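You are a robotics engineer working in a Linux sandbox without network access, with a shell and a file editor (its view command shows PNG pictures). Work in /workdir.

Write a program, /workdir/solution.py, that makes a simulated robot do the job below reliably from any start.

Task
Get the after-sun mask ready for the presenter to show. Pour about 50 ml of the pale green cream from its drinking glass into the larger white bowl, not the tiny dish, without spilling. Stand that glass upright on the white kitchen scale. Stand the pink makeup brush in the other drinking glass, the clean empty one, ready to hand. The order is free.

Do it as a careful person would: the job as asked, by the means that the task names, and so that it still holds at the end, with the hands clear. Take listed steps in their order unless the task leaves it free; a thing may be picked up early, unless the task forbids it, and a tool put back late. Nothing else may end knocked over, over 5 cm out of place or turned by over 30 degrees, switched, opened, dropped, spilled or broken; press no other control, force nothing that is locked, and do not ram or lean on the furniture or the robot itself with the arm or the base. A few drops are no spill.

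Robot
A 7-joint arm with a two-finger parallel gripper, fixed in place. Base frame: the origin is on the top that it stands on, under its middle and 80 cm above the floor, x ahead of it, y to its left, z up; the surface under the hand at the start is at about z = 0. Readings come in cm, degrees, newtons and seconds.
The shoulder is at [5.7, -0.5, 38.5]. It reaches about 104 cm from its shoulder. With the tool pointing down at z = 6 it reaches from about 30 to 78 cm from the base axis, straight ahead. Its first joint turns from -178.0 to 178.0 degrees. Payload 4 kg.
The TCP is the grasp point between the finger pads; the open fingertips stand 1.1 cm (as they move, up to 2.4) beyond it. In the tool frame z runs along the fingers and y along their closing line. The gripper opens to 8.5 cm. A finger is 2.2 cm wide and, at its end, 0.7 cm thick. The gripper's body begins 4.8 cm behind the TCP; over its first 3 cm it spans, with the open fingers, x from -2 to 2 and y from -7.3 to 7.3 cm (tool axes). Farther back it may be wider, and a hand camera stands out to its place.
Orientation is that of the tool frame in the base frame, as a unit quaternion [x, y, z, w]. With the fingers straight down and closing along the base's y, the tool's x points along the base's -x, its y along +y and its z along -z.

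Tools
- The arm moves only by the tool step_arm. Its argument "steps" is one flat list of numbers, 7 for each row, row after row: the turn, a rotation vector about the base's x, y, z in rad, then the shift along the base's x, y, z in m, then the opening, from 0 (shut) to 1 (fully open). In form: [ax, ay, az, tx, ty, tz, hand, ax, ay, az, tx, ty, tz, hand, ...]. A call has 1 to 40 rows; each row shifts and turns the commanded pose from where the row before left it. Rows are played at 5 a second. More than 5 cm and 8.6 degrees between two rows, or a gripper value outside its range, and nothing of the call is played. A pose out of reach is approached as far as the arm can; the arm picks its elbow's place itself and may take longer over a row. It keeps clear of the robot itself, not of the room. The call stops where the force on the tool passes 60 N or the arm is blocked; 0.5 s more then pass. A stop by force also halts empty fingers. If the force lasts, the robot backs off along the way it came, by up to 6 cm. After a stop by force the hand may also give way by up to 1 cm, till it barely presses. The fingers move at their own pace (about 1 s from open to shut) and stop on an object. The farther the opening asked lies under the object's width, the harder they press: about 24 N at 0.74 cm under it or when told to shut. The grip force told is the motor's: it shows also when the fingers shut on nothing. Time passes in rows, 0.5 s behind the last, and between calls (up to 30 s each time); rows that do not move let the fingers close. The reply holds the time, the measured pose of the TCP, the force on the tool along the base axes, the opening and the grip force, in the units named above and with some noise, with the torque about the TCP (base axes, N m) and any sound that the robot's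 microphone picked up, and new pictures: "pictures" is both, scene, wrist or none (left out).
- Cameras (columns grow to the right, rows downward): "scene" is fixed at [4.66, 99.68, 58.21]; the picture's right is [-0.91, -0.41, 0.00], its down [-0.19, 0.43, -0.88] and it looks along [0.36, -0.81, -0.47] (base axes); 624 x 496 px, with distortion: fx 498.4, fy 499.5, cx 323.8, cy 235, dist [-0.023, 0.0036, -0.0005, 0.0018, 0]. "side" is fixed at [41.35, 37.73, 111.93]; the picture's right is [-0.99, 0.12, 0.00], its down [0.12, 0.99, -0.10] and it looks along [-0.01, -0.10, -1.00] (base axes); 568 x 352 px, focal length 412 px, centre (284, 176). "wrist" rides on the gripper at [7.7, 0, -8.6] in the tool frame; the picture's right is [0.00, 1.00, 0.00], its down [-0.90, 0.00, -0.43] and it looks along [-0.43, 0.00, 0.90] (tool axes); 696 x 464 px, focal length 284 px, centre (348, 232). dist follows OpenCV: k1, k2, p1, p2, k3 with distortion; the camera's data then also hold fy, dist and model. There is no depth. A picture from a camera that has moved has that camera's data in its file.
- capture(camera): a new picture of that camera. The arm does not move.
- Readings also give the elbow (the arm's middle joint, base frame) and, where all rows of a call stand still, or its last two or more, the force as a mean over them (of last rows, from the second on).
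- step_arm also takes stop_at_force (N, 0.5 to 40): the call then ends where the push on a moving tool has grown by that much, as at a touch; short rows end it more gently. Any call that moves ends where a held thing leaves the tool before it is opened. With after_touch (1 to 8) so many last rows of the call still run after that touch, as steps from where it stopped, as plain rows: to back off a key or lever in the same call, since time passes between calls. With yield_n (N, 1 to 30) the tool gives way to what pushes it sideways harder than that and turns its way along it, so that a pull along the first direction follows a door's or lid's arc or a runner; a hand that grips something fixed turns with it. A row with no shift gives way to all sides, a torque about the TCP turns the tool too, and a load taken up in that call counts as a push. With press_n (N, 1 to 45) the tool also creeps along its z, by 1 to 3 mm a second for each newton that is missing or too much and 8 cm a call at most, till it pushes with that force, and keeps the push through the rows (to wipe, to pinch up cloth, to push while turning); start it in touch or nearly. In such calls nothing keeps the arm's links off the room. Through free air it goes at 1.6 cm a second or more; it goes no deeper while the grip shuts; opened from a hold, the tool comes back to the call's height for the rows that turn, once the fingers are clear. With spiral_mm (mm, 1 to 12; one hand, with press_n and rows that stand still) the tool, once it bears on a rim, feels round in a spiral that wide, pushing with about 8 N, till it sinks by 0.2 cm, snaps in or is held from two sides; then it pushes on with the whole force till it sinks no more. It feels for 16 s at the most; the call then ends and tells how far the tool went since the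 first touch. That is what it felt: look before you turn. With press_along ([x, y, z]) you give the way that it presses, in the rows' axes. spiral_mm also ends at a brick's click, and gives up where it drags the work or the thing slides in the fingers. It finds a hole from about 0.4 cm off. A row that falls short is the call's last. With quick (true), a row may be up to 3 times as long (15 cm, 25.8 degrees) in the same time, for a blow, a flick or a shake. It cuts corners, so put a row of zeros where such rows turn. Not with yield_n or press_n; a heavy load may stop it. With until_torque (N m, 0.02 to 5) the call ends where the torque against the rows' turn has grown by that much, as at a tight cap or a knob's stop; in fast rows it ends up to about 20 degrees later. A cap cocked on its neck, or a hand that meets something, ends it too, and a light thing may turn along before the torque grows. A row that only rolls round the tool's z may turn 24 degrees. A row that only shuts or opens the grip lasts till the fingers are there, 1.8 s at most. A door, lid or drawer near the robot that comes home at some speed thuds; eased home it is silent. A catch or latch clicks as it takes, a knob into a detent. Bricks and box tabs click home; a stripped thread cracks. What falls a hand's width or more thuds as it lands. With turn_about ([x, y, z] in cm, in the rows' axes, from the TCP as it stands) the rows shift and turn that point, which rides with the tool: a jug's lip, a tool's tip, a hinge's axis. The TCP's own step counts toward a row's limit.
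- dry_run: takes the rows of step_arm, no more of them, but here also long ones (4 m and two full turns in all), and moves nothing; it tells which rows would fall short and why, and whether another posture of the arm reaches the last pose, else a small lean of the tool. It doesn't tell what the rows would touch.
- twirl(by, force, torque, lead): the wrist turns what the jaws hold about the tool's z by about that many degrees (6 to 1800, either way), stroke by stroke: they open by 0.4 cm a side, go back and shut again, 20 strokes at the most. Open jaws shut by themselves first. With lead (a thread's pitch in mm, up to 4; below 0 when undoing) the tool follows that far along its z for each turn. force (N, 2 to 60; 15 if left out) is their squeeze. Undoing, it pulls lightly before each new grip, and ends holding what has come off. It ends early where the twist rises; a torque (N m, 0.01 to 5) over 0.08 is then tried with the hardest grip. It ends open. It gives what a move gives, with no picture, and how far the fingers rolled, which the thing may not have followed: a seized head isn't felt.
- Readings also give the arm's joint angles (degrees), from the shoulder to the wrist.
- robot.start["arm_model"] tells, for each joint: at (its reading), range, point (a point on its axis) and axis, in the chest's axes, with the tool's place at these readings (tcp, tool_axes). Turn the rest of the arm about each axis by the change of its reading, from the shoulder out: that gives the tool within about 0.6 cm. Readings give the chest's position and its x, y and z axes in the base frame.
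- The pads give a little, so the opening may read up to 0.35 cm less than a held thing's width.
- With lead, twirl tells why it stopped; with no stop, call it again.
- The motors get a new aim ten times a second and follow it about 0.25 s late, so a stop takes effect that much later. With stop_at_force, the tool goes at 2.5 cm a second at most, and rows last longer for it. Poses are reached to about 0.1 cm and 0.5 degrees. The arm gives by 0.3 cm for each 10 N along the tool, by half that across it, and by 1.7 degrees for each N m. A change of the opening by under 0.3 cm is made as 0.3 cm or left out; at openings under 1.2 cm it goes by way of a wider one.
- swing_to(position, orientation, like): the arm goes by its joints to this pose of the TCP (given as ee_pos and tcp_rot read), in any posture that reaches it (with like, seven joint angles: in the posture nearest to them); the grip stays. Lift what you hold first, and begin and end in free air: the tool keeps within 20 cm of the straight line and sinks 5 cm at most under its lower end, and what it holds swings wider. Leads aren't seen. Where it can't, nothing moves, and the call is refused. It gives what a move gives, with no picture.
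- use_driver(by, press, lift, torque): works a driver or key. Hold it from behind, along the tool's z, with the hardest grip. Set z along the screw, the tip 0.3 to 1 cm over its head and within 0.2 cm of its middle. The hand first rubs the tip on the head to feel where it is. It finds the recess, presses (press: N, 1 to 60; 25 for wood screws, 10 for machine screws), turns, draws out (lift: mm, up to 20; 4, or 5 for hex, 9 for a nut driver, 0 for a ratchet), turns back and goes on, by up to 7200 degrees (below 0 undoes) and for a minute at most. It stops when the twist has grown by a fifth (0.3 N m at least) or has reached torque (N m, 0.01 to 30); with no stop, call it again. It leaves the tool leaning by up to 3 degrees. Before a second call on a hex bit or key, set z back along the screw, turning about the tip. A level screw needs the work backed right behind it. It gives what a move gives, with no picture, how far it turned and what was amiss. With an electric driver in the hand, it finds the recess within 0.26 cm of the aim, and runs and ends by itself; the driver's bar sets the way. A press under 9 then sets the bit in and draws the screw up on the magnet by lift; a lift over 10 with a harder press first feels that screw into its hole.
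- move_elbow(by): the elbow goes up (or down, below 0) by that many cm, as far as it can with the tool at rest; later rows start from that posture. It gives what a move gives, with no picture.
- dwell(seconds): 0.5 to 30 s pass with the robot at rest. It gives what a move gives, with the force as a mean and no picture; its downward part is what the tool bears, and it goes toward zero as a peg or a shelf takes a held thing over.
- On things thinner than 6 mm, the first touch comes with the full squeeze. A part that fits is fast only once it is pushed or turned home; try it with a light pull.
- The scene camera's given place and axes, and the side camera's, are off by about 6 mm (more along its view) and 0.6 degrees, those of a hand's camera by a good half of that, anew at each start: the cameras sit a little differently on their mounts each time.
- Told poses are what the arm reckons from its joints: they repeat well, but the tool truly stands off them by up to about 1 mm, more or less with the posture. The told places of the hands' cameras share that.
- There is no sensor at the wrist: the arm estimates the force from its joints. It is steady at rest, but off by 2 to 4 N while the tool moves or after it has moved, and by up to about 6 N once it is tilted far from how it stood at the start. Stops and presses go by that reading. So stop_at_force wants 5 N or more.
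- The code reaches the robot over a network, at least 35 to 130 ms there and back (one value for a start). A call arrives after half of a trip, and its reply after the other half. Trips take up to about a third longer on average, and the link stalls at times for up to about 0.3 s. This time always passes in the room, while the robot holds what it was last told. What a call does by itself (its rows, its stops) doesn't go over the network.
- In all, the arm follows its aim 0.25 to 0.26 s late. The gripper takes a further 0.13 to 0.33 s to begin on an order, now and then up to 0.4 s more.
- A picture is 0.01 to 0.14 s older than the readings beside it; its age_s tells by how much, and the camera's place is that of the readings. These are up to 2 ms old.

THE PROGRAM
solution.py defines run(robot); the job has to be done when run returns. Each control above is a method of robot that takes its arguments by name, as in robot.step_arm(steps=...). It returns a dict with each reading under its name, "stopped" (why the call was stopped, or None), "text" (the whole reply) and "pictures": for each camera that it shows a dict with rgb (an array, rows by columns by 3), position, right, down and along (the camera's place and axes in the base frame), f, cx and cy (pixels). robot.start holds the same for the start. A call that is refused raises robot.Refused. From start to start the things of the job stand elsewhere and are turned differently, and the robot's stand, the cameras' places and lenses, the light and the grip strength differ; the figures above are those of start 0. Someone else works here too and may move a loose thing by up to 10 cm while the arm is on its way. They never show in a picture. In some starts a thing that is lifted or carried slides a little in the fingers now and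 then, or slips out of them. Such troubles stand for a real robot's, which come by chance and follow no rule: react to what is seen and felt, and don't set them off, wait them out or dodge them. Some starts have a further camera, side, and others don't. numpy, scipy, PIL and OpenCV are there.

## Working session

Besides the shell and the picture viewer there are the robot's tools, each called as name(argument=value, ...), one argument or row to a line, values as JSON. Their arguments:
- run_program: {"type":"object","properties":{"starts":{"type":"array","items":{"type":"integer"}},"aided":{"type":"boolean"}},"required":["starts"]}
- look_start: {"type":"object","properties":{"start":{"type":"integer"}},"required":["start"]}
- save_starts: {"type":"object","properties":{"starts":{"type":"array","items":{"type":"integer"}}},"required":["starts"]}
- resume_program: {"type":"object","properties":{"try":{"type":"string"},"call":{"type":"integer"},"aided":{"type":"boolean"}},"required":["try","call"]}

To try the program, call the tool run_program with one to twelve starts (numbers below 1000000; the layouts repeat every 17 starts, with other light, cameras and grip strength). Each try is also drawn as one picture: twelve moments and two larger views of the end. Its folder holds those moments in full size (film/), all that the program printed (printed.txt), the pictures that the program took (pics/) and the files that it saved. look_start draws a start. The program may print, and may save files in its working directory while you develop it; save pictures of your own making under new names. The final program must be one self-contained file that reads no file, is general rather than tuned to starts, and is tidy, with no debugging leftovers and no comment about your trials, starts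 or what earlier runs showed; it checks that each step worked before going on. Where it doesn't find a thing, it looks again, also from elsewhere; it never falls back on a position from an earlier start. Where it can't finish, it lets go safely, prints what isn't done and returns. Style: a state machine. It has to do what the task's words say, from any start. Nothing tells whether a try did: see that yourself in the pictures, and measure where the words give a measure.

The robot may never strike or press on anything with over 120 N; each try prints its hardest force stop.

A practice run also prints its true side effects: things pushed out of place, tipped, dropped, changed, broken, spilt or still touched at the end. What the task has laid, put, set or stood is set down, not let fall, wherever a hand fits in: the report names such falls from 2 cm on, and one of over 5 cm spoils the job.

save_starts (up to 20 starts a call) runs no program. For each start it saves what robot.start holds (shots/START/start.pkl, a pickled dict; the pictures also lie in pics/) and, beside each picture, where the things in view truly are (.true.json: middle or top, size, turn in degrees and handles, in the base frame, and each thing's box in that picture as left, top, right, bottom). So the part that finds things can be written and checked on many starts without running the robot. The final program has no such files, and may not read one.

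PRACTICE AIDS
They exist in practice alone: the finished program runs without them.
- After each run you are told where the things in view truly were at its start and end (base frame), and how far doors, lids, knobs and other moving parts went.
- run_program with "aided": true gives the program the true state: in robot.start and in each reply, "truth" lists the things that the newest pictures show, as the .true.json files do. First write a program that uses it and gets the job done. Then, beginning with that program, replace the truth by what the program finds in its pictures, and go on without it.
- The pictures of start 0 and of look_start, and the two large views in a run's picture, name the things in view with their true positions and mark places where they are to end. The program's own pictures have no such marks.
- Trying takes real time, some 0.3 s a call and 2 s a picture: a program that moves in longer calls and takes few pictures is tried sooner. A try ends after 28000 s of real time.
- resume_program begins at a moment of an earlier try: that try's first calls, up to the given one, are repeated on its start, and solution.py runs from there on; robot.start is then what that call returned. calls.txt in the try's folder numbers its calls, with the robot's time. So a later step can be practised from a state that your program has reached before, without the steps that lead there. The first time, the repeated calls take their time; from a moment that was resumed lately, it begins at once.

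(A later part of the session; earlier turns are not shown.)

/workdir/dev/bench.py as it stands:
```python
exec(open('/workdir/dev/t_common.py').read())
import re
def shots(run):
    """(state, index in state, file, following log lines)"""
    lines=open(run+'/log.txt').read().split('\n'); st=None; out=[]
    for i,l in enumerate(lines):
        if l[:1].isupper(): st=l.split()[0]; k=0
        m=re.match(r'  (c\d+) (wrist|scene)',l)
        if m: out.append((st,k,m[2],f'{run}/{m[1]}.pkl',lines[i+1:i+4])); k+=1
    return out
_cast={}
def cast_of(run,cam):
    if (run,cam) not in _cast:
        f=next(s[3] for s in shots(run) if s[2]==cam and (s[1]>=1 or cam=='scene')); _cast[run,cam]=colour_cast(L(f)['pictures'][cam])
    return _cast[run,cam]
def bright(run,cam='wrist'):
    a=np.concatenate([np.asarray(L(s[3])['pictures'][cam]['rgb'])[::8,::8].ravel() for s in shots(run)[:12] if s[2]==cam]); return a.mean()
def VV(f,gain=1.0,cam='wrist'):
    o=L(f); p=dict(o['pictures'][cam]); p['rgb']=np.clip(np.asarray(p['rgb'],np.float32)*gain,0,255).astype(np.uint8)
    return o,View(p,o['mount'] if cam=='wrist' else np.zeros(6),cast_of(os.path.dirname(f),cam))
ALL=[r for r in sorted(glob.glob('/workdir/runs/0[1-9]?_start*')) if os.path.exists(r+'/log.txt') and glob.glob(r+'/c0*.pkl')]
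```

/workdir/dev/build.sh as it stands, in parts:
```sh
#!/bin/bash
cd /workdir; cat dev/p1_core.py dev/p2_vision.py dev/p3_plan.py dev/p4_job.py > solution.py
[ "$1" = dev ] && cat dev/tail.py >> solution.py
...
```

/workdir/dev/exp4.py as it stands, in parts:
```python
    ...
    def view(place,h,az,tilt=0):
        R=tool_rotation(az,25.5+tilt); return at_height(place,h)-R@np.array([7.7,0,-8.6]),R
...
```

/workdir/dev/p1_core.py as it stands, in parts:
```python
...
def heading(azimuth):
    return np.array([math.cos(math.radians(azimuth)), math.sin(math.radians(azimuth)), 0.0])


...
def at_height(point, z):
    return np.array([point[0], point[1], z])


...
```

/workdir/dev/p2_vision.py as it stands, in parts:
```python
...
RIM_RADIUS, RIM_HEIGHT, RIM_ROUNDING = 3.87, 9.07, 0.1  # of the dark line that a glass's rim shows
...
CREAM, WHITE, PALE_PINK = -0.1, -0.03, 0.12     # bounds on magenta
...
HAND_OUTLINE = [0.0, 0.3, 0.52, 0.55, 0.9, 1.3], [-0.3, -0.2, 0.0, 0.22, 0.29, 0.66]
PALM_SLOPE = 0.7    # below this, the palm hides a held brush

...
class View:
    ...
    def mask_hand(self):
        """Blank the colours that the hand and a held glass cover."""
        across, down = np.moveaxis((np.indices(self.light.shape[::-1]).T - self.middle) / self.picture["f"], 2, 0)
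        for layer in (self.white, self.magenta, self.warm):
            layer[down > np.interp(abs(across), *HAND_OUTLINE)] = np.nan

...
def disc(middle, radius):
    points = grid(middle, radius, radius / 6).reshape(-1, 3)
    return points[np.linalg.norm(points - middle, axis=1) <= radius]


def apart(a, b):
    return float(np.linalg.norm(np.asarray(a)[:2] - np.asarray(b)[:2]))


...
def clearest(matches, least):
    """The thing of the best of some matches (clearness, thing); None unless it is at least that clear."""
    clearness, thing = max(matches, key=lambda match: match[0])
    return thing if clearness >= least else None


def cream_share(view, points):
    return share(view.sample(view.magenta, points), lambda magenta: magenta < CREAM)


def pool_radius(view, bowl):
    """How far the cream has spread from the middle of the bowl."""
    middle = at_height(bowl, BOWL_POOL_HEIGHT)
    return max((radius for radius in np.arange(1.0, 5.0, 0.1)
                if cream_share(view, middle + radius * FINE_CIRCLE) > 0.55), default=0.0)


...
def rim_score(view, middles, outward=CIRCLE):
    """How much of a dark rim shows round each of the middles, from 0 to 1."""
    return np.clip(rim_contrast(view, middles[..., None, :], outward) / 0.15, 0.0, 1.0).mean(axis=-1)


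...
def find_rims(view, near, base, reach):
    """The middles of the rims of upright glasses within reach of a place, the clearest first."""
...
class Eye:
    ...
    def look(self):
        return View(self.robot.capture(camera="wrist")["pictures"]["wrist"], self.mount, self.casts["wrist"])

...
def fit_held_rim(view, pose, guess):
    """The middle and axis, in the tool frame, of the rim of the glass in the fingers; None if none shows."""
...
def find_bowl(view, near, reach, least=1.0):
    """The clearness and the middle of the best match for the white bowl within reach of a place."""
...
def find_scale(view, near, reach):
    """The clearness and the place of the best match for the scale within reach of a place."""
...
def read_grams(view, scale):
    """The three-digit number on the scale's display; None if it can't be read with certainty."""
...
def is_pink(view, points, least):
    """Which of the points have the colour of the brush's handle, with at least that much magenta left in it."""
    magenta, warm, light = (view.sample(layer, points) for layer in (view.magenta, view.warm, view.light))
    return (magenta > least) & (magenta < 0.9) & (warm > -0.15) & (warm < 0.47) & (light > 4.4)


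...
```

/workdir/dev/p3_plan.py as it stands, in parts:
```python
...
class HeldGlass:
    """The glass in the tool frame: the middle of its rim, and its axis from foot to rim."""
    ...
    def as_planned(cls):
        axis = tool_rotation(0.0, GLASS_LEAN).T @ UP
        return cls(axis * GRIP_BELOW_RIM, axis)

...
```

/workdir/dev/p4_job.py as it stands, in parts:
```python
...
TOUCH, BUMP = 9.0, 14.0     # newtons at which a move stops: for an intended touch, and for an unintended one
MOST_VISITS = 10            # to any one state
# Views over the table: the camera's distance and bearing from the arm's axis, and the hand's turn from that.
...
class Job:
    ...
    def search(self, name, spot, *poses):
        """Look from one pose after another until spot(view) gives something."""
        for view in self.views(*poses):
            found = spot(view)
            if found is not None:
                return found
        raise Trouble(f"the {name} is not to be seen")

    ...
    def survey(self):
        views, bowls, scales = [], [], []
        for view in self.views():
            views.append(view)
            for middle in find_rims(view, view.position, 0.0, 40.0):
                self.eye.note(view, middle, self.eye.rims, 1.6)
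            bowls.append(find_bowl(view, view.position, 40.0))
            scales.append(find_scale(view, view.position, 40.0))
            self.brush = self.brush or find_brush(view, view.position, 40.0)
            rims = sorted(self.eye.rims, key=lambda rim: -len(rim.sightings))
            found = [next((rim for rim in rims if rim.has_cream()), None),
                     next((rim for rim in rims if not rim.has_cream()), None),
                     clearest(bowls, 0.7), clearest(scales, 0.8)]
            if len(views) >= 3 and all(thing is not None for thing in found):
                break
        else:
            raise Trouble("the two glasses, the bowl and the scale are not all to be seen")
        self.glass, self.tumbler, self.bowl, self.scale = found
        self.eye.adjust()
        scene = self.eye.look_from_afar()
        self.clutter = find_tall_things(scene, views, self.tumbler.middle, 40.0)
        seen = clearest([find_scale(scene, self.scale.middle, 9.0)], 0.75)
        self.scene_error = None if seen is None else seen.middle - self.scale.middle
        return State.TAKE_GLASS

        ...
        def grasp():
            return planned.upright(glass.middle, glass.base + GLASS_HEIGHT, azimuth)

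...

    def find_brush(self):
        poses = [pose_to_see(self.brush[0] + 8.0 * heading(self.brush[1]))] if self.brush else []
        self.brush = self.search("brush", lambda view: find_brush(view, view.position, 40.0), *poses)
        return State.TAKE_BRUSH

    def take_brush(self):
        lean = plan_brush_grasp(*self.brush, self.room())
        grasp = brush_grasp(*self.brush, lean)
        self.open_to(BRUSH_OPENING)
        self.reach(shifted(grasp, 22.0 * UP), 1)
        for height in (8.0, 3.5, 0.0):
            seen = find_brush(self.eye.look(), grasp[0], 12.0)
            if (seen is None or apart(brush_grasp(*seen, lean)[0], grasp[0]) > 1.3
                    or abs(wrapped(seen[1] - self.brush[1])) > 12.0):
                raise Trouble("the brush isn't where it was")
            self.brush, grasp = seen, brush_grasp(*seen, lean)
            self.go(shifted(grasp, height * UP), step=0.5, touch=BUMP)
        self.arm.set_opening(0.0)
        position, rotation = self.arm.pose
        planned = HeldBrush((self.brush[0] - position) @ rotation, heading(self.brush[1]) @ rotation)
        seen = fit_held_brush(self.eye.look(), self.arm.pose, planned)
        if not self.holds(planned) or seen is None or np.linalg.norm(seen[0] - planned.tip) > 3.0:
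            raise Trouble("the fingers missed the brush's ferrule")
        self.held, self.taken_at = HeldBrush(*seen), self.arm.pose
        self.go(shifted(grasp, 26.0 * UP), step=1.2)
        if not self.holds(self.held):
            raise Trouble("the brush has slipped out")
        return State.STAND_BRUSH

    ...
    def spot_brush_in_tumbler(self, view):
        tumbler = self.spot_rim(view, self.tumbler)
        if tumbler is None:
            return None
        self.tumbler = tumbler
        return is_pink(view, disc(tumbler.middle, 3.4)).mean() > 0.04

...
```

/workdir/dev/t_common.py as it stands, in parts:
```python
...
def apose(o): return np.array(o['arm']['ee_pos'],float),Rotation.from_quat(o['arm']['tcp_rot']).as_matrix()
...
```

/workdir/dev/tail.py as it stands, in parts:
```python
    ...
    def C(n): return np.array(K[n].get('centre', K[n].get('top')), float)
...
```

```bash
cd /workdir; python3 - <<'E'
p='dev/p2_vision.py'; s=open(p).read()
s=s.replace("PALM_SLOPE = 0.7 ","PALM_SLOPE = 0.66")
open(p,'w').write(s)
p='dev/p4_job.py'; s=open(p).read()
s=s.replace("self.brush = self.brush or find_brush(view, view.position, 40.0)","self.brush = self.brush or self.spot_brush(view)")
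s=s.replace('''self.search("brush", lambda view: find_brush(view, view.position, 40.0), *poses)''','''self.search("brush", self.spot_brush, *poses)''')
s=s.replace("seen = find_brush(self.eye.look(), grasp[0], 12.0)","seen = clearest([find_brush(self.eye.look(), grasp[0], 6.0)], 0.5)")
s=s.replace('''    def find_brush(self):
''','''    @staticmethod
    def spot_brush(view):
        return clearest([find_brush(view, view.position, 40.0)], 0.5)

    def find_brush(self):
''')
s=s.replace("is_pink(view, disc(tumbler.middle, 3.4))","is_pink(view, disc(tumbler.middle, 3.4), PALE_PINK)")
s=s.replace("MOST_VISITS = 10 ","MOST_VISITS = 14 ")
open(p,'w').write(s)
E
cat > /tmp/t8.py <<'E'
exec(open('/workdir/dev/bench.py').read())
def errs(ms,c): return min([apart(m,c) for m in ms],default=9)
for r in ALL[int(sys.argv[1])::2]:
    b=bright(r); S=shots(r)
    for target in (98,165):
        g=target/b; out=[]
        sv=[s for s in S if s[0]=='SURVEY' and s[2]=='wrist'][:3]; A=[VV(s[3],g) for s in sv]; o=A[-1][0]
        R=[find_rims(v,v.position,0,40) for _,v in A]; cg,ct=C(o,G),C(o,'tumbler')
        out.append('rims g%d t%d x%d'%(sum(errs(m,cg)<1.6 for m in R),sum(errs(m,ct)<1.6 for m in R),sum(min(apart(x,cg),apart(x,ct))>1.6 for m in R for x in m)))
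        cs=lambda c:max([cream_share(v,disc(at_height(x,3.0),2.0)) for (_,v),m in zip(A,R) for x in m if apart(x,c)<1.6],default=-1)
        out.append('cream %.2f/%.2f'%(cs(cg),cs(ct)))
        B=max((find_bowl(v,v.position,40) for _,v in A),key=lambda m:m[0]); out.append('bowl %.2f e%.1f'%(B[0],apart(B[1],C(o,'mixing bowl'))))
        B=max((find_scale(v,v.position,40) for _,v in A),key=lambda m:m[0]); out.append('scale %.2f e%.1f'%(B[0],apart(B[1].pan,C(o,'kitchen scale pan'))))
        w=[]
        for st,k,cam,f,nx in S:
            if st=='WEIGH' and len(w)<3:
                o,v=VV(f,g); s,sc=find_scale(v,C(o,'kitchen scale pan'),14); m=errs(find_rims(v,C(o,G),1.8,14),C(o,G))
                w.append('%.2f,%.1f,%.1f:%s'%(s,apart(sc.pan,C(o,'kitchen scale pan')),m,read_grams(v,sc)))
        out.append(' '.join(w))
        for st,k,cam,f,nx in S:
            if st=='INSPECT' and k==0:
                o,v=VV(f,g); T=at_height(C(o,'tumbler'),RIM_HEIGHT); out.append('insp %.1f %.2f'%(errs(find_rims(v,T,0,14),T),is_pink(v,disc(T,3.4),PALE_PINK).mean()))
        print(r[-7:],target,*out,sep=' | ',flush=True)
E
time (python3 /tmp/t8.py 0 > /tmp/o0 & python3 /tmp/t8.py 1 > /tmp/o1; wait); cat /tmp/o0 /tmp/o1
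```

```text
_start9 | 98 | rims g3 t3 x0 | cream 1.00/0.00 | bowl 1.00 e0.5 | scale 1.00 e0.6 | 0.97,0.3,0.2:348 0.99,0.6,0.2:301 | insp 0.2 0.26
_start9 | 165 | rims g3 t3 x0 | cream 1.00/0.00 | bowl 1.00 e0.4 | scale 0.99 e0.6 | 0.98,0.1,0.2:348 0.98,0.6,0.2:301 | insp 0.2 0.23
start11 | 98 | rims g2 t3 x0 | cream 1.00/0.00 | bowl 1.00 e0.4 | scale 1.00 e0.3 | 0.99,0.3,0.2:361 0.99,0.3,0.2:348 0.99,0.2,0.2:300 | insp 0.0 0.23
start11 | 165 | rims g2 t3 x0 | cream 0.03/0.00 | bowl 1.00 e0.3 | scale 0.99 e0.4 | 0.97,0.4,0.2:361 0.97,0.2,0.2:348 0.87,0.1,0.2:300 | insp 0.0 0.21
start13 | 98 | rims g3 t2 x0 | cream 1.00/0.00 | bowl 1.00 e0.5 | scale 1.00 e0.6 | 0.98,0.1,0.0:343 0.99,0.3,0.0:292 | insp 0.2 0.26
start13 | 165 | rims g3 t2 x0 | cream 1.00/0.00 | bowl 0.94 e0.7 | scale 1.00 e0.6 | 0.98,0.2,0.0:343 0.97,0.3,0.0:292 | insp 0.2 0.24
start15 | 98 | rims g3 t2 x0 | cream 1.00/0.00 | bowl 1.00 e0.5 | scale 1.00 e0.4 | 0.97,0.2,0.0:345 0.98,0.2,0.0:294 | insp 0.0 0.29
start15 | 165 | rims g3 t2 x0 | cream 1.00/0.00 | bowl 0.99 e0.6 | scale 0.96 e0.4 | 0.96,0.4,0.0:345 0.97,0.2,0.0:294 | insp 0.0 0.28
start18 | 98 | rims g2 t3 x0 | cream 1.00/0.00 | bowl 1.00 e0.5 | scale 1.00 e0.3 | 0.98,0.1,0.0:344 0.98,0.2,0.2:301 0.97,0.3,0.2:301 | insp 0.0 0.17
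start18 | 165 | rims g2 t3 x0 | cream 0.82/0.00 | bowl 1.00 e0.8 | scale 1.00 e0.3 | 0.96,0.1,0.0:344 0.96,0.2,0.0:301 0.95,0.3,0.0:301 | insp 0.0 0.14
start20 | 98 | rims g3 t2 x0 | cream 1.00/0.00 | bowl 1.00 e0.5 | scale 1.00 e0.5 | 0.97,0.3,0.2:348 0.99,0.4,0.0:301 | insp 0.0 0.26
start20 | 165 | rims g3 t2 x0 | cream 1.00/0.00 | bowl 1.00 e0.7 | scale 1.00 e0.4 | 0.98,0.3,0.2:348 0.99,0.4,0.0:301 | insp 0.0 0.27
start34 | 98 | rims g3 t1 x0 | cream 1.00/0.00 | bowl 1.00 e0.4 | scale 1.00 e0.7 | 0.98,0.4,0.2:364 0.95,0.7,0.2:351 0.95,0.5,0.2:336 | insp 0.2 0.30
start34 | 165 | rims g3 t1 x0 | cream 0.12/0.00 | bowl 0.99 e0.2 | scale 1.00 e0.4 | 0.98,0.4,0.2:364 0.95,0.5,0.2:351 0.95,0.6,0.0:336 | insp 0.2 0.30
_start1 | 98 | rims g3 t3 x0 | cream 1.00/0.00 | bowl 1.00 e0.4 | scale 1.00 e0.6 | 0.98,0.5,0.2:347 0.98,0.5,0.2:301 | insp 0.2 0.19
_start1 | 165 | rims g3 t3 x0 | cream 1.00/0.00 | bowl 1.00 e0.5 | scale 1.00 e0.8 | 0.99,0.3,0.2:347 0.97,0.5,0.2:301 | insp 0.2 0.14
_start3 | 98 | rims g3 t2 x0 | cream 1.00/0.00 | bowl 1.00 e0.7 | scale 1.00 e0.5 | 0.99,0.5,0.2:349 0.99,0.2,0.3:299 | insp 0.0 0.31
_start3 | 165 | rims g3 t2 x0 | cream 1.00/0.00 | bowl 0.93 e0.7 | scale 0.98 e0.9 | 0.98,0.3,0.2:349 0.99,0.2,0.3:299 | insp 0.0 0.27
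_start6 | 98 | rims g2 t3 x0 | cream 1.00/0.00 | bowl 1.00 e0.3 | scale 1.00 e0.7 | 0.98,0.2,0.0:354 0.97,0.4,0.4:354 0.98,0.2,0.2:354 | insp 0.4 0.23
_start6 | 165 | rims g2 t3 x0 | cream 0.34/0.00 | bowl 0.86 e0.4 | scale 1.00 e0.9 | 0.98,0.2,0.0:354 0.97,0.5,0.2:354 0.98,0.2,0.2:354 | insp 0.4 0.23
start10 | 98 | rims g3 t3 x0 | cream 1.00/0.00 | bowl 1.00 e0.8 | scale 1.00 e0.3 | 0.96,0.4,0.4:350 0.97,0.2,0.0:340 0.97,0.2,0.2:317 | insp 0.2 0.23
start10 | 165 | rims g3 t3 x0 | cream 1.00/0.00 | bowl 0.97 e0.8 | scale 1.00 e0.7 | 0.96,0.3,0.4:350 0.96,0.2,0.0:340 0.96,0.3,0.2:317 | insp 0.2 0.21
start12 | 98 | rims g3 t3 x1 | cream 1.00/0.00 | bowl 1.00 e0.4 | scale 1.00 e0.4 | 0.97,0.1,0.2:350 0.98,0.3,0.4:350 0.97,0.4,0.2:343 | insp 0.0 0.23
start12 | 165 | rims g3 t3 x0 | cream 1.00/0.00 | bowl 0.98 e0.3 | scale 1.00 e0.4 | 0.97,0.1,0.2:350 0.97,0.2,0.4:350 0.96,0.6,0.2:343 | insp 0.0 0.15
start14 | 98 | rims g3 t3 x0 | cream 1.00/0.00 | bowl 1.00 e0.4 | scale 1.00 e0.5 | 0.98,0.4,0.4:346 1.00,0.1,0.2:346 0.98,0.5,0.2:346 | insp 0.4 0.22
start14 | 165 | rims g3 t3 x0 | cream 1.00/0.00 | bowl 0.92 e0.3 | scale 1.00 e0.5 | 0.97,0.3,0.4:346 1.00,0.1,0.2:346 0.97,0.5,0.2:346 | insp 0.4 0.21
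start16 | 98 | rims g3 t3 x0 | cream 1.00/0.00 | bowl 1.00 e0.8 | scale 1.00 e0.1 | 0.98,0.4,0.0:350 0.98,0.2,0.0:344 0.97,0.1,0.0:316 | insp 0.2 0.26
start16 | 165 | rims g3 t3 x0 | cream 0.97/0.00 | bowl 0.92 e0.7 | scale 1.00 e0.4 | 0.97,0.3,0.0:350 0.97,0.2,0.0:344 0.96,0.2,0.0:316 | insp 0.2 0.24
start19 | 98 | rims g3 t3 x0 | cream 1.00/0.00 | bowl 1.00 e0.3 | scale 1.00 e0.8 | 0.99,0.4,0.0:362 0.96,0.4,0.2:310 | insp 0.0 0.24
start19 | 165 | rims g3 t3 x0 | cream 0.59/0.00 | bowl 0.97 e0.4 | scale 0.99 e0.8 | 0.97,0.4,0.0:362 0.95,0.5,0.2:310 | insp 0.0 0.23
start21 | 98 | rims g3 t3 x0 | cream 1.00/0.00 | bowl 1.00 e0.4 | scale 1.00 e1.2 | 0.95,0.2,0.2:345 0.96,0.2,0.2:296 | insp 0.2 0.24
start21 | 165 | rims g3 t3 x0 | cream 1.00/0.00 | bowl 1.00 e0.4 | scale 1.00 e1.2 | 0.95,0.2,0.2:345 0.96,0.2,0.2:296 | insp 0.2 0.24
_start0 | 98 | rims g3 t3 x0 | cream 1.00/0.00 | bowl 1.00 e0.8 | scale 1.00 e0.9 | 0.96,0.3,0.2:342 0.97,0.2,0.2:291
_start0 | 165 | rims g3 t3 x0 | cream 0.15/0.00 | bowl 0.99 e0.7 | scale 1.00 e0.8 | 0.96,0.3,0.2:342 0.93,0.3,0.2:291
_start2 | 98 | rims g3 t3 x0 | cream 1.00/0.00 | bowl 1.00 e0.7 | scale 0.99 e1.0 | 0.97,0.5,0.2:354 0.97,0.2,0.2:354 0.96,0.3,0.2:307 | insp 0.0 0.26
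_start2 | 165 | rims g3 t3 x0 | cream 1.00/0.00 | bowl 0.96 e0.6 | scale 0.98 e1.0 | 0.97,0.5,0.2:354 0.99,0.2,0.2:354 0.97,0.4,0.2:307 | insp 0.0 0.25
_start5 | 98 | rims g3 t3 x0 | cream 1.00/0.00 | bowl 1.00 e1.1 | scale 0.93 e0.2 | 0.97,0.5,0.0:344 0.97,0.3,0.0:344 0.98,0.2,0.0:294 | insp 0.2 0.26
_start5 | 165 | rims g3 t3 x0 | cream 1.00/0.00 | bowl 0.92 e1.1 | scale 0.93 e0.6 | 0.97,0.5,0.0:344 0.97,0.3,0.0:344 0.99,0.2,0.0:294 | insp 0.2 0.23
real	3m8.241s
user	5m49.824s
sys	0m6.989s
```

```bash
cd /workdir; cat > /tmp/t9.py <<'E'
exec(open('/workdir/dev/bench.py').read())
for r in ALL[int(sys.argv[1])::2]:
    b=bright(r); S=shots(r); out=[]
    for target in (98,165,178):
        g=target/b
        sv=[s for s in S if s[0]=='SURVEY' and s[2]=='wrist'][:3]; A=[VV(s[3],g) for s in sv]; o=A[-1][0]
        cg,ct=C(o,G),C(o,'tumbler')
        if target==98: R=[[x for c in (cg,ct) for x in find_rims(v,c,0,2)] for _,v in A]
        cs=lambda c,z,rad:max([cream_share(v,disc(at_height(x,z),rad)) for (_,v),m in zip(A,R) for x in m if apart(x,c)<1.6],default=-1)
        out.append(' '.join('%.2f/%.2f'%(cs(cg,*a),cs(ct,*a)) for a in ((3,2),(2.5,3.3))))
    # close range
    P=[]
    for st,k,cam,f,nx in S:
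        if st=='POUR' and any('drain' in l for l in nx[:2]) and len(P)<2:
            a=[]
            for target in (98,b,165):
                o,v=VV(f,target/b); v.mask_hand(); a.append('%.1f'%pool_radius(v,C(o,'mixing bowl')))
            P.append('/'.join(a))
    print(r[-7:],*out,'pool '+' '.join(P),sep=' | ',flush=True)
E
time (python3 /tmp/t9.py 0 > /tmp/o0 & python3 /tmp/t9.py 1 > /tmp/o1; wait); cat /tmp/o0 /tmp/o1
```

```text
_start9 | 1.00/0.00 0.99/0.00 | 1.00/0.00 0.96/0.00 | 0.12/0.00 0.35/0.01 | pool 4.3/4.3/4.3
start11 | 1.00/0.00 0.87/0.00 | 0.03/0.00 0.24/0.00 | 0.00/0.00 0.13/0.06 | pool 2.2/2.2/2.2 4.4/4.4/4.4
start13 | 1.00/0.00 0.98/0.00 | 1.00/0.00 0.99/0.00 | 1.00/0.00 0.99/0.00 | pool 0.0/0.0/0.0 4.6/4.7/4.4
start15 | 1.00/0.00 0.93/0.00 | 1.00/0.00 0.89/0.01 | 0.72/0.00 0.64/0.06 | pool 0.0/0.0/0.0 4.2/4.2/3.7
start18 | 1.00/0.00 0.99/0.00 | 0.96/0.00 0.97/0.00 | 0.52/0.00 0.72/0.02 | pool 4.0/4.0/3.9 4.2/4.2/4.2
start20 | 1.00/0.00 0.99/0.01 | 1.00/0.00 0.99/0.02 | 1.00/0.00 0.99/0.02 | pool 4.0/4.0/4.0
start34 | 1.00/0.00 0.99/0.00 | 0.06/0.00 0.17/0.01 | 0.05/0.00 0.11/0.04 | pool 2.2/2.2/2.2 3.5/3.5/3.5
_start1 | 1.00/0.00 0.99/0.00 | 1.00/0.00 0.93/0.00 | 0.63/0.00 0.69/0.06 | pool 4.0/4.0/4.0
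_start3 | 1.00/0.00 0.96/0.00 | 1.00/0.00 0.96/0.00 | 0.88/0.00 0.79/0.02 | pool 1.7/1.7/1.7 4.5/4.5/3.5
_start6 | 1.00/0.00 1.00/0.00 | 1.00/0.00 1.00/0.03 | 0.80/0.00 0.88/0.04 | pool 2.3/2.3/2.3 4.3/4.3/4.3
start10 | 1.00/0.00 0.98/0.00 | 0.99/0.00 0.98/0.00 | 0.98/0.00 0.97/0.00 | pool 2.5/2.5/2.5 3.9/3.9/3.9
start12 | 1.00/0.00 0.98/0.00 | 1.00/0.00 0.99/0.04 | 1.00/0.00 0.98/0.11 | pool 2.5/2.5/2.1 3.6/3.6/2.9
start14 | 1.00/0.00 0.95/0.00 | 1.00/0.00 0.95/0.01 | 0.70/0.00 0.79/0.08 | pool 0.0/0.0/0.0 4.7/4.7/3.7
start16 | 1.00/0.00 0.99/0.00 | 0.99/0.00 0.90/0.00 | 0.54/0.00 0.52/0.03 | pool 2.7/2.7/2.7 4.1/4.1/4.0
start19 | 1.00/0.00 0.98/0.00 | 0.58/0.00 0.65/0.01 | 0.16/0.00 0.26/0.06 | pool 4.0/4.0/3.7
start21 | 1.00/0.00 0.97/0.00 | 1.00/0.00 0.98/0.00 | 1.00/0.00 0.98/0.01 | pool 0.0/0.0/0.0 4.4/4.4/4.4
_start0 | 1.00/0.00 0.99/0.00 | 0.19/0.00 0.39/0.00 | 0.11/0.00 0.29/0.00 | pool 0.0/0.0/0.0 4.4/4.4/3.6
_start2 | 1.00/0.00 0.98/0.00 | 1.00/0.00 0.98/0.02 | 1.00/0.00 0.98/0.02 | pool 1.5/1.5/1.5 3.9/3.9/3.8
_start5 | 1.00/0.00 0.98/0.00 | 1.00/0.00 0.98/0.00 | 0.98/0.00 0.98/0.04 | pool 0.0/0.0/0.0 4.4/4.4/4.4
real	0m8.011s
user	0m14.948s
sys	0m0.515s
```

```bash
cd /workdir; cat > /tmp/t10.py <<'E'
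exec(open('/workdir/dev/bench.py').read())
for r in ALL[int(sys.argv[1])::2]:
    b=bright(r); S=shots(r); out=[]
    for target in (98,165):
        g=target/b; a=[]; bw=[]; rs=[]; sc=[]; n=0
        for st,k,cam,f,nx in S:
            if st=='POUR' and k<2 and len(bw)<4:
                o,v=VV(f,g); v.mask_hand(); bw.append(find_bowl(v,C(o,'mixing bowl'),0.6,least=0.25)[0])
            if cam=='wrist' and ((st=='TAKE_GLASS' and k==3) or (st=='POUR' and k in(1,2))) and len(a)<4:
                o,v=VV(f,g); p,R=apose(o); s=fit_held_rim(v,(p,R),HeldGlass.as_planned())
                a.append(9 if s is None else np.linalg.norm(p+R@(s[0]-4.47*s[1])-C(o,G)))
            if st=='TAKE_GLASS' and k<3 and len(rs)<6:
                o,v=VV(f,g); c=C(o,G); m=find_rims(v,c,c[2]-4.6,3); rs.append(rim_score(v,m[0]) if m else 0)
            if cam=='scene' and len(sc)<3:
                o,v=VV(f,1.2 if target>130 else 0.8,'scene'); s,x=find_scale(v,C(o,'kitchen scale pan'),12); sc.append(s)
        out.append(f'held {max(a):.1f} bowl {min(bw):.2f} rim {min(rs):.2f} scene {min(sc):.2f}')
    print(r[-7:],*out,sep=' | ',flush=True)
E
time (python3 /tmp/t10.py 0 > /tmp/o2 & python3 /tmp/t10.py 1 > /tmp/o3; wait); cat /tmp/o2 /tmp/o3
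```

```text
_start9 | held 0.3 bowl 1.00 rim 0.81 scene 0.97 | held 0.3 bowl 1.00 rim 0.82 scene 0.97
start11 | held 0.4 bowl 1.00 rim 0.58 scene 0.87 | held 0.4 bowl 0.90 rim 0.58 scene 0.88
start13 | held 0.2 bowl 1.00 rim 0.85 scene 0.67 | held 0.2 bowl 0.67 rim 0.84 scene 0.63
start15 | held 0.2 bowl 1.00 rim 0.69 scene 0.93 | held 0.2 bowl 0.94 rim 0.69 scene 0.92
start18 | held 0.3 bowl 1.00 rim 0.90 scene 0.99 | held 0.3 bowl 0.96 rim 0.90 scene 1.00
start20 | held 0.3 bowl 1.00 rim 0.69 scene 0.76 | held 0.3 bowl 0.81 rim 0.69 scene 0.74
start34 | held 0.3 bowl 1.00 rim 0.76 scene 0.96 | held 0.3 bowl 0.92 rim 0.77 scene 0.97
_start1 | held 0.3 bowl 1.00 rim 0.89 scene 0.87 | held 0.3 bowl 0.93 rim 0.89 scene 0.82
_start3 | held 0.3 bowl 1.00 rim 0.84 scene 0.85 | held 0.3 bowl 0.98 rim 0.84 scene 0.81
_start6 | held 0.2 bowl 0.20 rim 0.84 scene 0.94 | held 0.2 bowl 0.00 rim 0.84 scene 0.93
start10 | held 0.2 bowl 0.97 rim 0.97 scene 0.98 | held 0.2 bowl 0.56 rim 0.97 scene 0.98
start12 | held 0.4 bowl 0.99 rim 0.92 scene 0.95 | held 0.4 bowl 0.83 rim 0.92 scene 0.95
start14 | held 0.4 bowl 1.00 rim 0.89 scene 0.75 | held 0.4 bowl 0.55 rim 0.91 scene 0.78
start16 | held 0.2 bowl 0.97 rim 0.85 scene 0.85 | held 0.2 bowl 0.91 rim 0.85 scene 0.84
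start19 | held 0.2 bowl 1.00 rim 0.98 scene 0.87 | held 0.2 bowl 1.00 rim 0.98 scene 0.87
start21 | held 0.3 bowl 1.00 rim 0.95 scene 0.93 | held 0.3 bowl 0.95 rim 0.95 scene 0.88
_start0 | held 0.2 bowl 0.94 rim 0.85 scene 0.93 | held 0.2 bowl 0.89 rim 0.86 scene 0.93
_start2 | held 0.3 bowl 0.90 rim 0.79 scene 0.80 | held 0.2 bowl 0.81 rim 0.79 scene 0.75
_start5 | held 0.2 bowl 0.67 rim 0.83 scene 0.80 | held 0.2 bowl 0.67 rim 0.83 scene 0.80
real	1m12.583s
user	2m15.085s
sys	0m1.235s
```

```bash
cd /workdir; cat > /tmp/t11.py <<'E'
exec(open('/workdir/dev/bench.py').read())
rng=np.random.default_rng(1)
for r in ALL[int(sys.argv[1])::2]:
    b=bright(r); S=shots(r); out=[]; err=None
    for st,k,cam,f,nx in [s for s in S if s[2]=='scene'][:4]:
        o,v=VV(f,1,'scene'); pan=C(o,'kitchen scale pan'); mid=pan+1.8*heading(135)
        s,x=find_scale(v,mid,12 if err is not None else 9)
        if err is None: err=x.middle-mid; out.append(f'survey {s:.2f} {np.linalg.norm(err):.1f}'); continue
        fake=[find_scale(v,mid+err+d*heading(rng.uniform(0,360)),1.0)[0] for d in (4,4,7,7)]
        out.append(f'{s:.2f} off {apart(x.middle,mid+err):.1f} here {find_scale(v,mid+err,1.0)[0]:.2f} fake {max(fake):.2f}')
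    a=[]
    for st,k,cam,f,nx in S:
        if st=='POUR' and k<2 and len(a)<2 and not any('TROUBLE' in l for l in nx):
            o,v=VV(f,165/b); v.mask_hand(); c=C(o,'mixing bowl'); s,x=find_bowl(v,c,12,least=0.25)
            fake=[find_bowl(v,c+d*heading(h),0.6,least=0.25)[0] for d in (2.5,4,7) for h in range(0,360,45)]
            a.append(f'{find_bowl(v,c,0.6,least=0.25)[0]:.2f} best {s:.2f} {apart(x,c):.1f} fake {max(fake):.2f}')
    print(r[-7:],*out,'BOWL',*a,sep=' | ',flush=True)
E
time (python3 /tmp/t11.py 0 > /tmp/o2 & python3 /tmp/t11.py 1 > /tmp/o3; wait); cat /tmp/o2 /tmp/o3
```

```text
_start9 | survey 1.00 1.0 | 1.00 off 0.4 here 1.00 fake 0.76 | 0.97 off 0.6 here 0.97 fake 0.67 | BOWL | 1.00 best 1.00 0.2 fake 0.44 | 1.00 best 1.00 0.1 fake 1.00
start11 | survey 1.00 1.0 | 0.89 off 0.6 here 0.89 fake 0.67 | 0.90 off 0.9 here 0.90 fake 0.66 | 0.92 off 0.6 here 0.92 fake 0.80 | BOWL | 1.00 best 1.00 0.2 fake 0.28 | 1.00 best 1.00 0.2 fake 0.38
start13 | survey 1.00 1.7 | 0.66 off 2.9 here 0.65 fake 0.51 | 0.65 off 3.1 here 0.64 fake 0.65 | BOWL | 0.67 best 0.43 2.5 fake 0.48 | 0.82 best 0.82 0.4 fake 0.40
start15 | survey 1.00 2.5 | 0.93 off 0.0 here 0.93 fake 0.49 | 1.00 off 0.3 here 1.00 fake 0.76 | BOWL | 0.94 best 0.94 0.2 fake 0.54 | 1.00 best 1.00 0.3 fake 0.35
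start18 | survey 1.00 0.4 | 1.00 off 0.0 here 1.00 fake 0.57 | 1.00 off 0.3 here 1.00 fake 0.64 | 1.00 off 0.3 here 1.00 fake 0.63 | BOWL | 0.97 best 0.97 0.2 fake 0.49 | 0.97 best 0.97 0.4 fake 0.53
start20 | survey 0.96 2.4 | 0.75 off 0.4 here 0.75 fake 0.69 | 0.78 off 1.0 here 0.78 fake 0.71 | BOWL | 0.81 best 0.81 0.1 fake 0.62 | 1.00 best 1.00 0.2 fake 0.85
start34 | survey 1.00 0.6 | 0.96 off 0.7 here 0.96 fake 0.68 | 0.97 off 0.0 here 0.97 fake 0.65 | 0.99 off 0.0 here 0.99 fake 0.62 | BOWL | 0.92 best 0.92 0.1 fake 0.42 | 0.96 best 0.96 0.1 fake 0.41
_start1 | survey 0.96 0.4 | 0.90 off 0.0 here 0.90 fake 0.66 | 0.85 off 0.3 here 0.85 fake 0.67 | 0.89 off 0.3 here 0.89 fake 0.71 | BOWL | 0.93 best 0.93 0.1 fake 0.51 | 0.94 best 0.94 0.1 fake 0.50
_start3 | survey 0.99 1.6 | 0.97 off 0.3 here 0.97 fake 0.84 | 0.84 off 0.8 here 0.84 fake 0.69 | 0.92 off 0.3 here 0.92 fake 0.57 | BOWL | 0.99 best 0.99 0.4 fake 0.78 | 1.00 best 1.00 0.2 fake 0.92
_start6 | survey 1.00 2.2 | 0.94 off 0.6 here 0.94 fake 0.62 | 0.96 off 0.4 here 0.96 fake 0.51 | 0.96 off 0.6 here 0.96 fake 0.63 | BOWL | 0.57 best 0.46 0.4 fake 0.38 | 0.99 best 0.99 0.1 fake 0.36
start10 | survey 1.00 0.4 | 0.98 off 0.3 here 0.98 fake 0.67 | 0.98 off 0.6 here 0.98 fake 0.66 | 0.98 off 0.4 here 0.98 fake 0.68 | BOWL | 0.56 best 0.45 5.6 fake 0.45 | 0.74 best 0.43 4.7 fake 0.48
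start12 | survey 1.00 1.6 | 0.98 off 0.2 here 0.98 fake 0.58 | 0.94 off 0.0 here 0.94 fake 0.77 | 0.94 off 0.0 here 0.94 fake 0.52 | BOWL | 0.95 best 0.95 0.4 fake 0.45 | 0.99 best 0.99 0.4 fake 0.35
start14 | survey 0.87 5.8 | 0.88 off 0.0 here 0.88 fake 0.63 | 0.79 off 0.0 here 0.79 fake 0.68 | 0.87 off 0.2 here 0.87 fake 0.76 | BOWL | 0.55 best 0.55 0.2 fake 0.38 | 0.98 best 0.98 0.4 fake 0.43
start16 | survey 1.00 0.8 | 0.86 off 0.7 here 0.86 fake 0.68 | 0.86 off 0.7 here 0.86 fake 0.68 | 0.85 off 0.6 here 0.85 fake 0.72 | BOWL | 0.95 best 0.95 0.2 fake 0.38 | 0.95 best 0.95 0.3 fake 0.58
start19 | survey 0.87 3.8 | 0.87 off 0.0 here 0.87 fake 0.56 | 0.87 off 0.2 here 0.87 fake 0.64 | BOWL | 1.00 best 1.00 0.0 fake 0.35 | 1.00 best 1.00 0.1 fake 0.78
start21 | survey 1.00 1.7 | 0.95 off 0.2 here 0.95 fake 0.60 | 0.93 off 0.4 here 0.93 fake 0.74 | BOWL | 0.97 best 0.97 0.1 fake 0.53 | 0.95 best 0.95 0.2 fake 0.38
_start0 | survey 1.00 0.4 | 0.93 off 0.8 here 0.93 fake 0.61 | 0.94 off 0.0 here 0.94 fake 0.69 | 0.97 off 0.6 here 0.97 fake 0.68 | BOWL | 0.90 best 0.90 0.2 fake 0.57 | 0.90 best 0.90 0.2 fake 0.39
_start2 | survey 0.99 1.8 | 0.83 off 0.3 here 0.83 fake 0.70 | 0.82 off 0.0 here 0.82 fake 0.64 | 0.91 off 0.3 here 0.91 fake 0.71 | BOWL | 0.81 best 0.81 0.4 fake 0.29 | 0.99 best 0.99 0.3 fake 0.37
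_start5 | survey 1.00 1.4 | 0.81 off 0.4 here 0.81 fake 0.48 | 0.97 off 0.2 here 0.97 fake 0.55 | 0.97 off 0.6 here 0.97 fake 0.71 | BOWL | 1.00 best 1.00 0.2 fake 0.41 | 1.00 best 1.00 0.1 fake 0.40
real	0m27.988s
user	0m53.599s
sys	0m0.402s
```

```bash
cd /workdir; ls; cat dev/build.sh; wc -l dev/p*.py; cat dev/p1_core.py
```

```text
dev
lay.py
pics
runs
shots
solution.py
start0
#!/bin/bash
cd /workdir; cat dev/p1_core.py dev/p2_vision.py dev/p3_plan.py dev/p4_job.py > solution.py
[ "$1" = dev ] && cat dev/tail.py >> solution.py
python3 -c "exec(open('solution.py').read())" && wc -l solution.py
  193 dev/p1_core.py
  464 dev/p2_vision.py
  226 dev/p3_plan.py
  454 dev/p4_job.py
   16 dev/pours.py
 1353 total
"""Pour 50 ml of cream into the bowl, stand its glass on the scale and stand the brush in the clean glass.

The glass is weighed before and after each pour, so the scale's display tells how much has been poured.
"""
import collections
import enum
import math

import cv2
import numpy as np
from scipy import ndimage, optimize
from scipy.spatial.transform import Rotation

# Lengths are in cm and angles in degrees. A pose is (position, rotation matrix).
UP = np.array([0.0, 0.0, 1.0])

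GLASS_HEIGHT, GLASS_RADIUS, GLASS_FOOT_RADIUS, GLASS_FLOOR = 9.2, 3.95, 3.45, 1.5
BOWL_HEIGHT, BOWL_RADIUS, BOWL_POOL_HEIGHT = 6.8, 7.5, 1.5
SCALE_HEIGHT = 1.8
BRUSH_LENGTH, BRUSH_AXIS_HEIGHT = 17.3, 1.55

SHOULDER = np.array([6.0, 0.0, 38.5])
UPPER_ARM, FOREARM, HAND_LENGTH = 42.1, 31.4, 30.95
JOINT_LIMITS = np.array([175.0, 126.0, 175.0, 145.0, 175.0, 117.0, 175.0])
FULL_OPENING = 8.5


class Trouble(Exception):
    """A step did not work out as planned."""


# ---------------------------------------------------------------- geometry

def heading(azimuth):
    return np.array([math.cos(math.radians(azimuth)), math.sin(math.radians(azimuth)), 0.0])


def azimuth_of(vector):
    return math.degrees(math.atan2(vector[1], vector[0]))


def bearing(point):
    """The direction in which a point lies from the arm's own axis."""
    return azimuth_of(np.asarray(point)[:2] - SHOULDER[:2])


def wrapped(angle):
    return (angle + 180.0) % 360.0 - 180.0


def unit(vector):
    return vector / np.linalg.norm(vector)


def at_height(point, z):
    return np.array([point[0], point[1], z])


def turn(axis, angle):
    return Rotation.from_rotvec(unit(axis) * math.radians(angle)).as_matrix()


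def turn_onto(a, b):
    """The shortest rotation that takes direction a to direction b."""
    return Rotation.align_vectors([b], [a])[0].as_matrix()


def angle_between(a, b):
    return math.degrees(math.acos(np.clip(unit(a) @ unit(b), -1.0, 1.0)))


def tool_rotation(azimuth, lean):
    """Fingers leaning from straight down toward the azimuth, with the camera on that side."""
    c, s = math.cos(math.radians(lean)), math.sin(math.radians(lean))
    x, z = heading(azimuth) * c + UP * s, heading(azimuth) * s - UP * c
    return np.column_stack([x, np.cross(z, x), z])


def shifted(pose, offset):
    return pose[0] + offset, pose[1]


def backed(pose, distance):
    return shifted(pose, -distance * pose[1][:, 2])


def between(start, end, step, step_angle):
    """Evenly spaced poses after start, up to and including end."""
    rotation = Rotation.from_matrix(end[1] @ start[1].T).as_rotvec()
    count = max(1, math.ceil(max(np.linalg.norm(end[0] - start[0]) / step,
                                 math.degrees(np.linalg.norm(rotation)) / step_angle) - 1e-6))
    return [(start[0] + (end[0] - start[0]) * k / count,
             Rotation.from_rotvec(rotation * k / count).as_matrix() @ start[1])
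            for k in range(1, count + 1)]


def through(start, poses, step, step_angle):
    path = [start]
    for pose in poses:
        path += between(path[-1], pose, step, step_angle)
    return path[1:]


def posture(pose, bend):
    """Joint angles for a pose with the elbow up and the wrist bent one way (+1) or the other (-1).

    Also gives the elbow's place, and by how much the wrist lies within the arm's span.
    """
    to_wrist = pose[0] - HAND_LENGTH * pose[1][:, 2] - SHOULDER
    distance = np.linalg.norm(to_wrist)
    slack = min(distance - 25.0, UPPER_ARM + FOREARM - distance)
    distance = np.clip(distance, 20.0, UPPER_ARM + FOREARM - 0.01)
    along = unit(to_wrist)
    q1 = math.atan2(along[1], along[0])
    q2 = math.acos(along[2]) - math.acos(
        (UPPER_ARM ** 2 + distance ** 2 - FOREARM ** 2) / (2 * UPPER_ARM * distance))
    q4 = math.acos((distance ** 2 - UPPER_ARM ** 2 - FOREARM ** 2) / (2 * UPPER_ARM * FOREARM))
    forearm = Rotation.from_euler("ZY", [q1, q2 + q4]).as_matrix()
    m = forearm.T @ pose[1] @ np.diag([-1.0, -1.0, 1.0])
    q5 = -math.atan2(bend * m[1, 2], bend * m[0, 2])
    q6 = bend * math.acos(np.clip(m[2, 2], -1.0, 1.0))
    q7 = -math.atan2(bend * m[2, 1], -bend * m[2, 0])
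    elbow = SHOULDER + UPPER_ARM * (heading(math.degrees(q1)) * math.sin(q2) + UP * math.cos(q2))
    return np.degrees([q1, q2, 0.0, q4, q5, q6, q7]), elbow, slack


# ---------------------------------------------------------------- the arm

class Arm:
    """Moves the tool through poses and keeps its newest readings."""

    def __init__(self, robot):
        self.robot = robot
        self.reply = robot.start
        self.opening = 1.0

    @property
    def pose(self):
        return np.array(self.reply["ee_pos"], float), Rotation.from_quat(self.reply["tcp_rot"]).as_matrix()

    @property
    def width(self):
        return self.reply["gripper_width"]

    @property
    def stopped(self):
        return self.reply["stopped"]

    def rows(self, poses):
        steps, last = [], self.pose
        for pose in poses:
            steps += [*Rotation.from_matrix(pose[1] @ last[1].T).as_rotvec(),
                      *(pose[0] - last[0]) / 100.0, self.opening]
            last = pose
        return [float(value) for value in steps]

    def follow(self, poses, touch=None):
        """Play closely spaced poses. Returns whether the last one was reached."""
        options = {} if touch is None else {"stop_at_force": touch}
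        steps = self.rows(poses)
        for first in range(0, len(steps), 280):
            self.reply = self.robot.step_arm(steps=steps[first:first + 280], **options)
            if self.stopped:
                return False
        return self.is_at(poses[-1])

    def is_at(self, pose):
        position, rotation = self.pose
        off = math.degrees(Rotation.from_matrix(pose[1] @ rotation.T).magnitude())
        return np.linalg.norm(pose[0] - position) < 1.0 and off < 3.0

    def move(self, *poses, step=3.0, step_angle=7.0, touch=None):
        return self.follow(through(self.pose, poses, step, step_angle), touch)

    def can_reach(self, poses):
        return "fall short" not in self.robot.dry_run(steps=self.rows(poses))["text"]

    def swing(self, pose, bend):
        """Go by the joints to a pose in free air. Returns whether it was reached."""
        like = np.clip(posture(pose, bend)[0], 1 - JOINT_LIMITS, JOINT_LIMITS - 1)
        try:
            self.reply = self.robot.swing_to(position=pose[0].tolist(), like=like.tolist(),
                                             orientation=Rotation.from_matrix(pose[1]).as_quat().tolist())
        except self.robot.Refused:
            return False
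        return self.is_at(pose)

    def set_opening(self, width):
        self.opening = float(np.clip(width / FULL_OPENING, 0.0, 1.0))
        self.reply = self.robot.step_arm(steps=([0.0] * 6 + [self.opening]) * 2)

    def wait(self, seconds):
        self.reply = self.robot.dwell(seconds=seconds)
```

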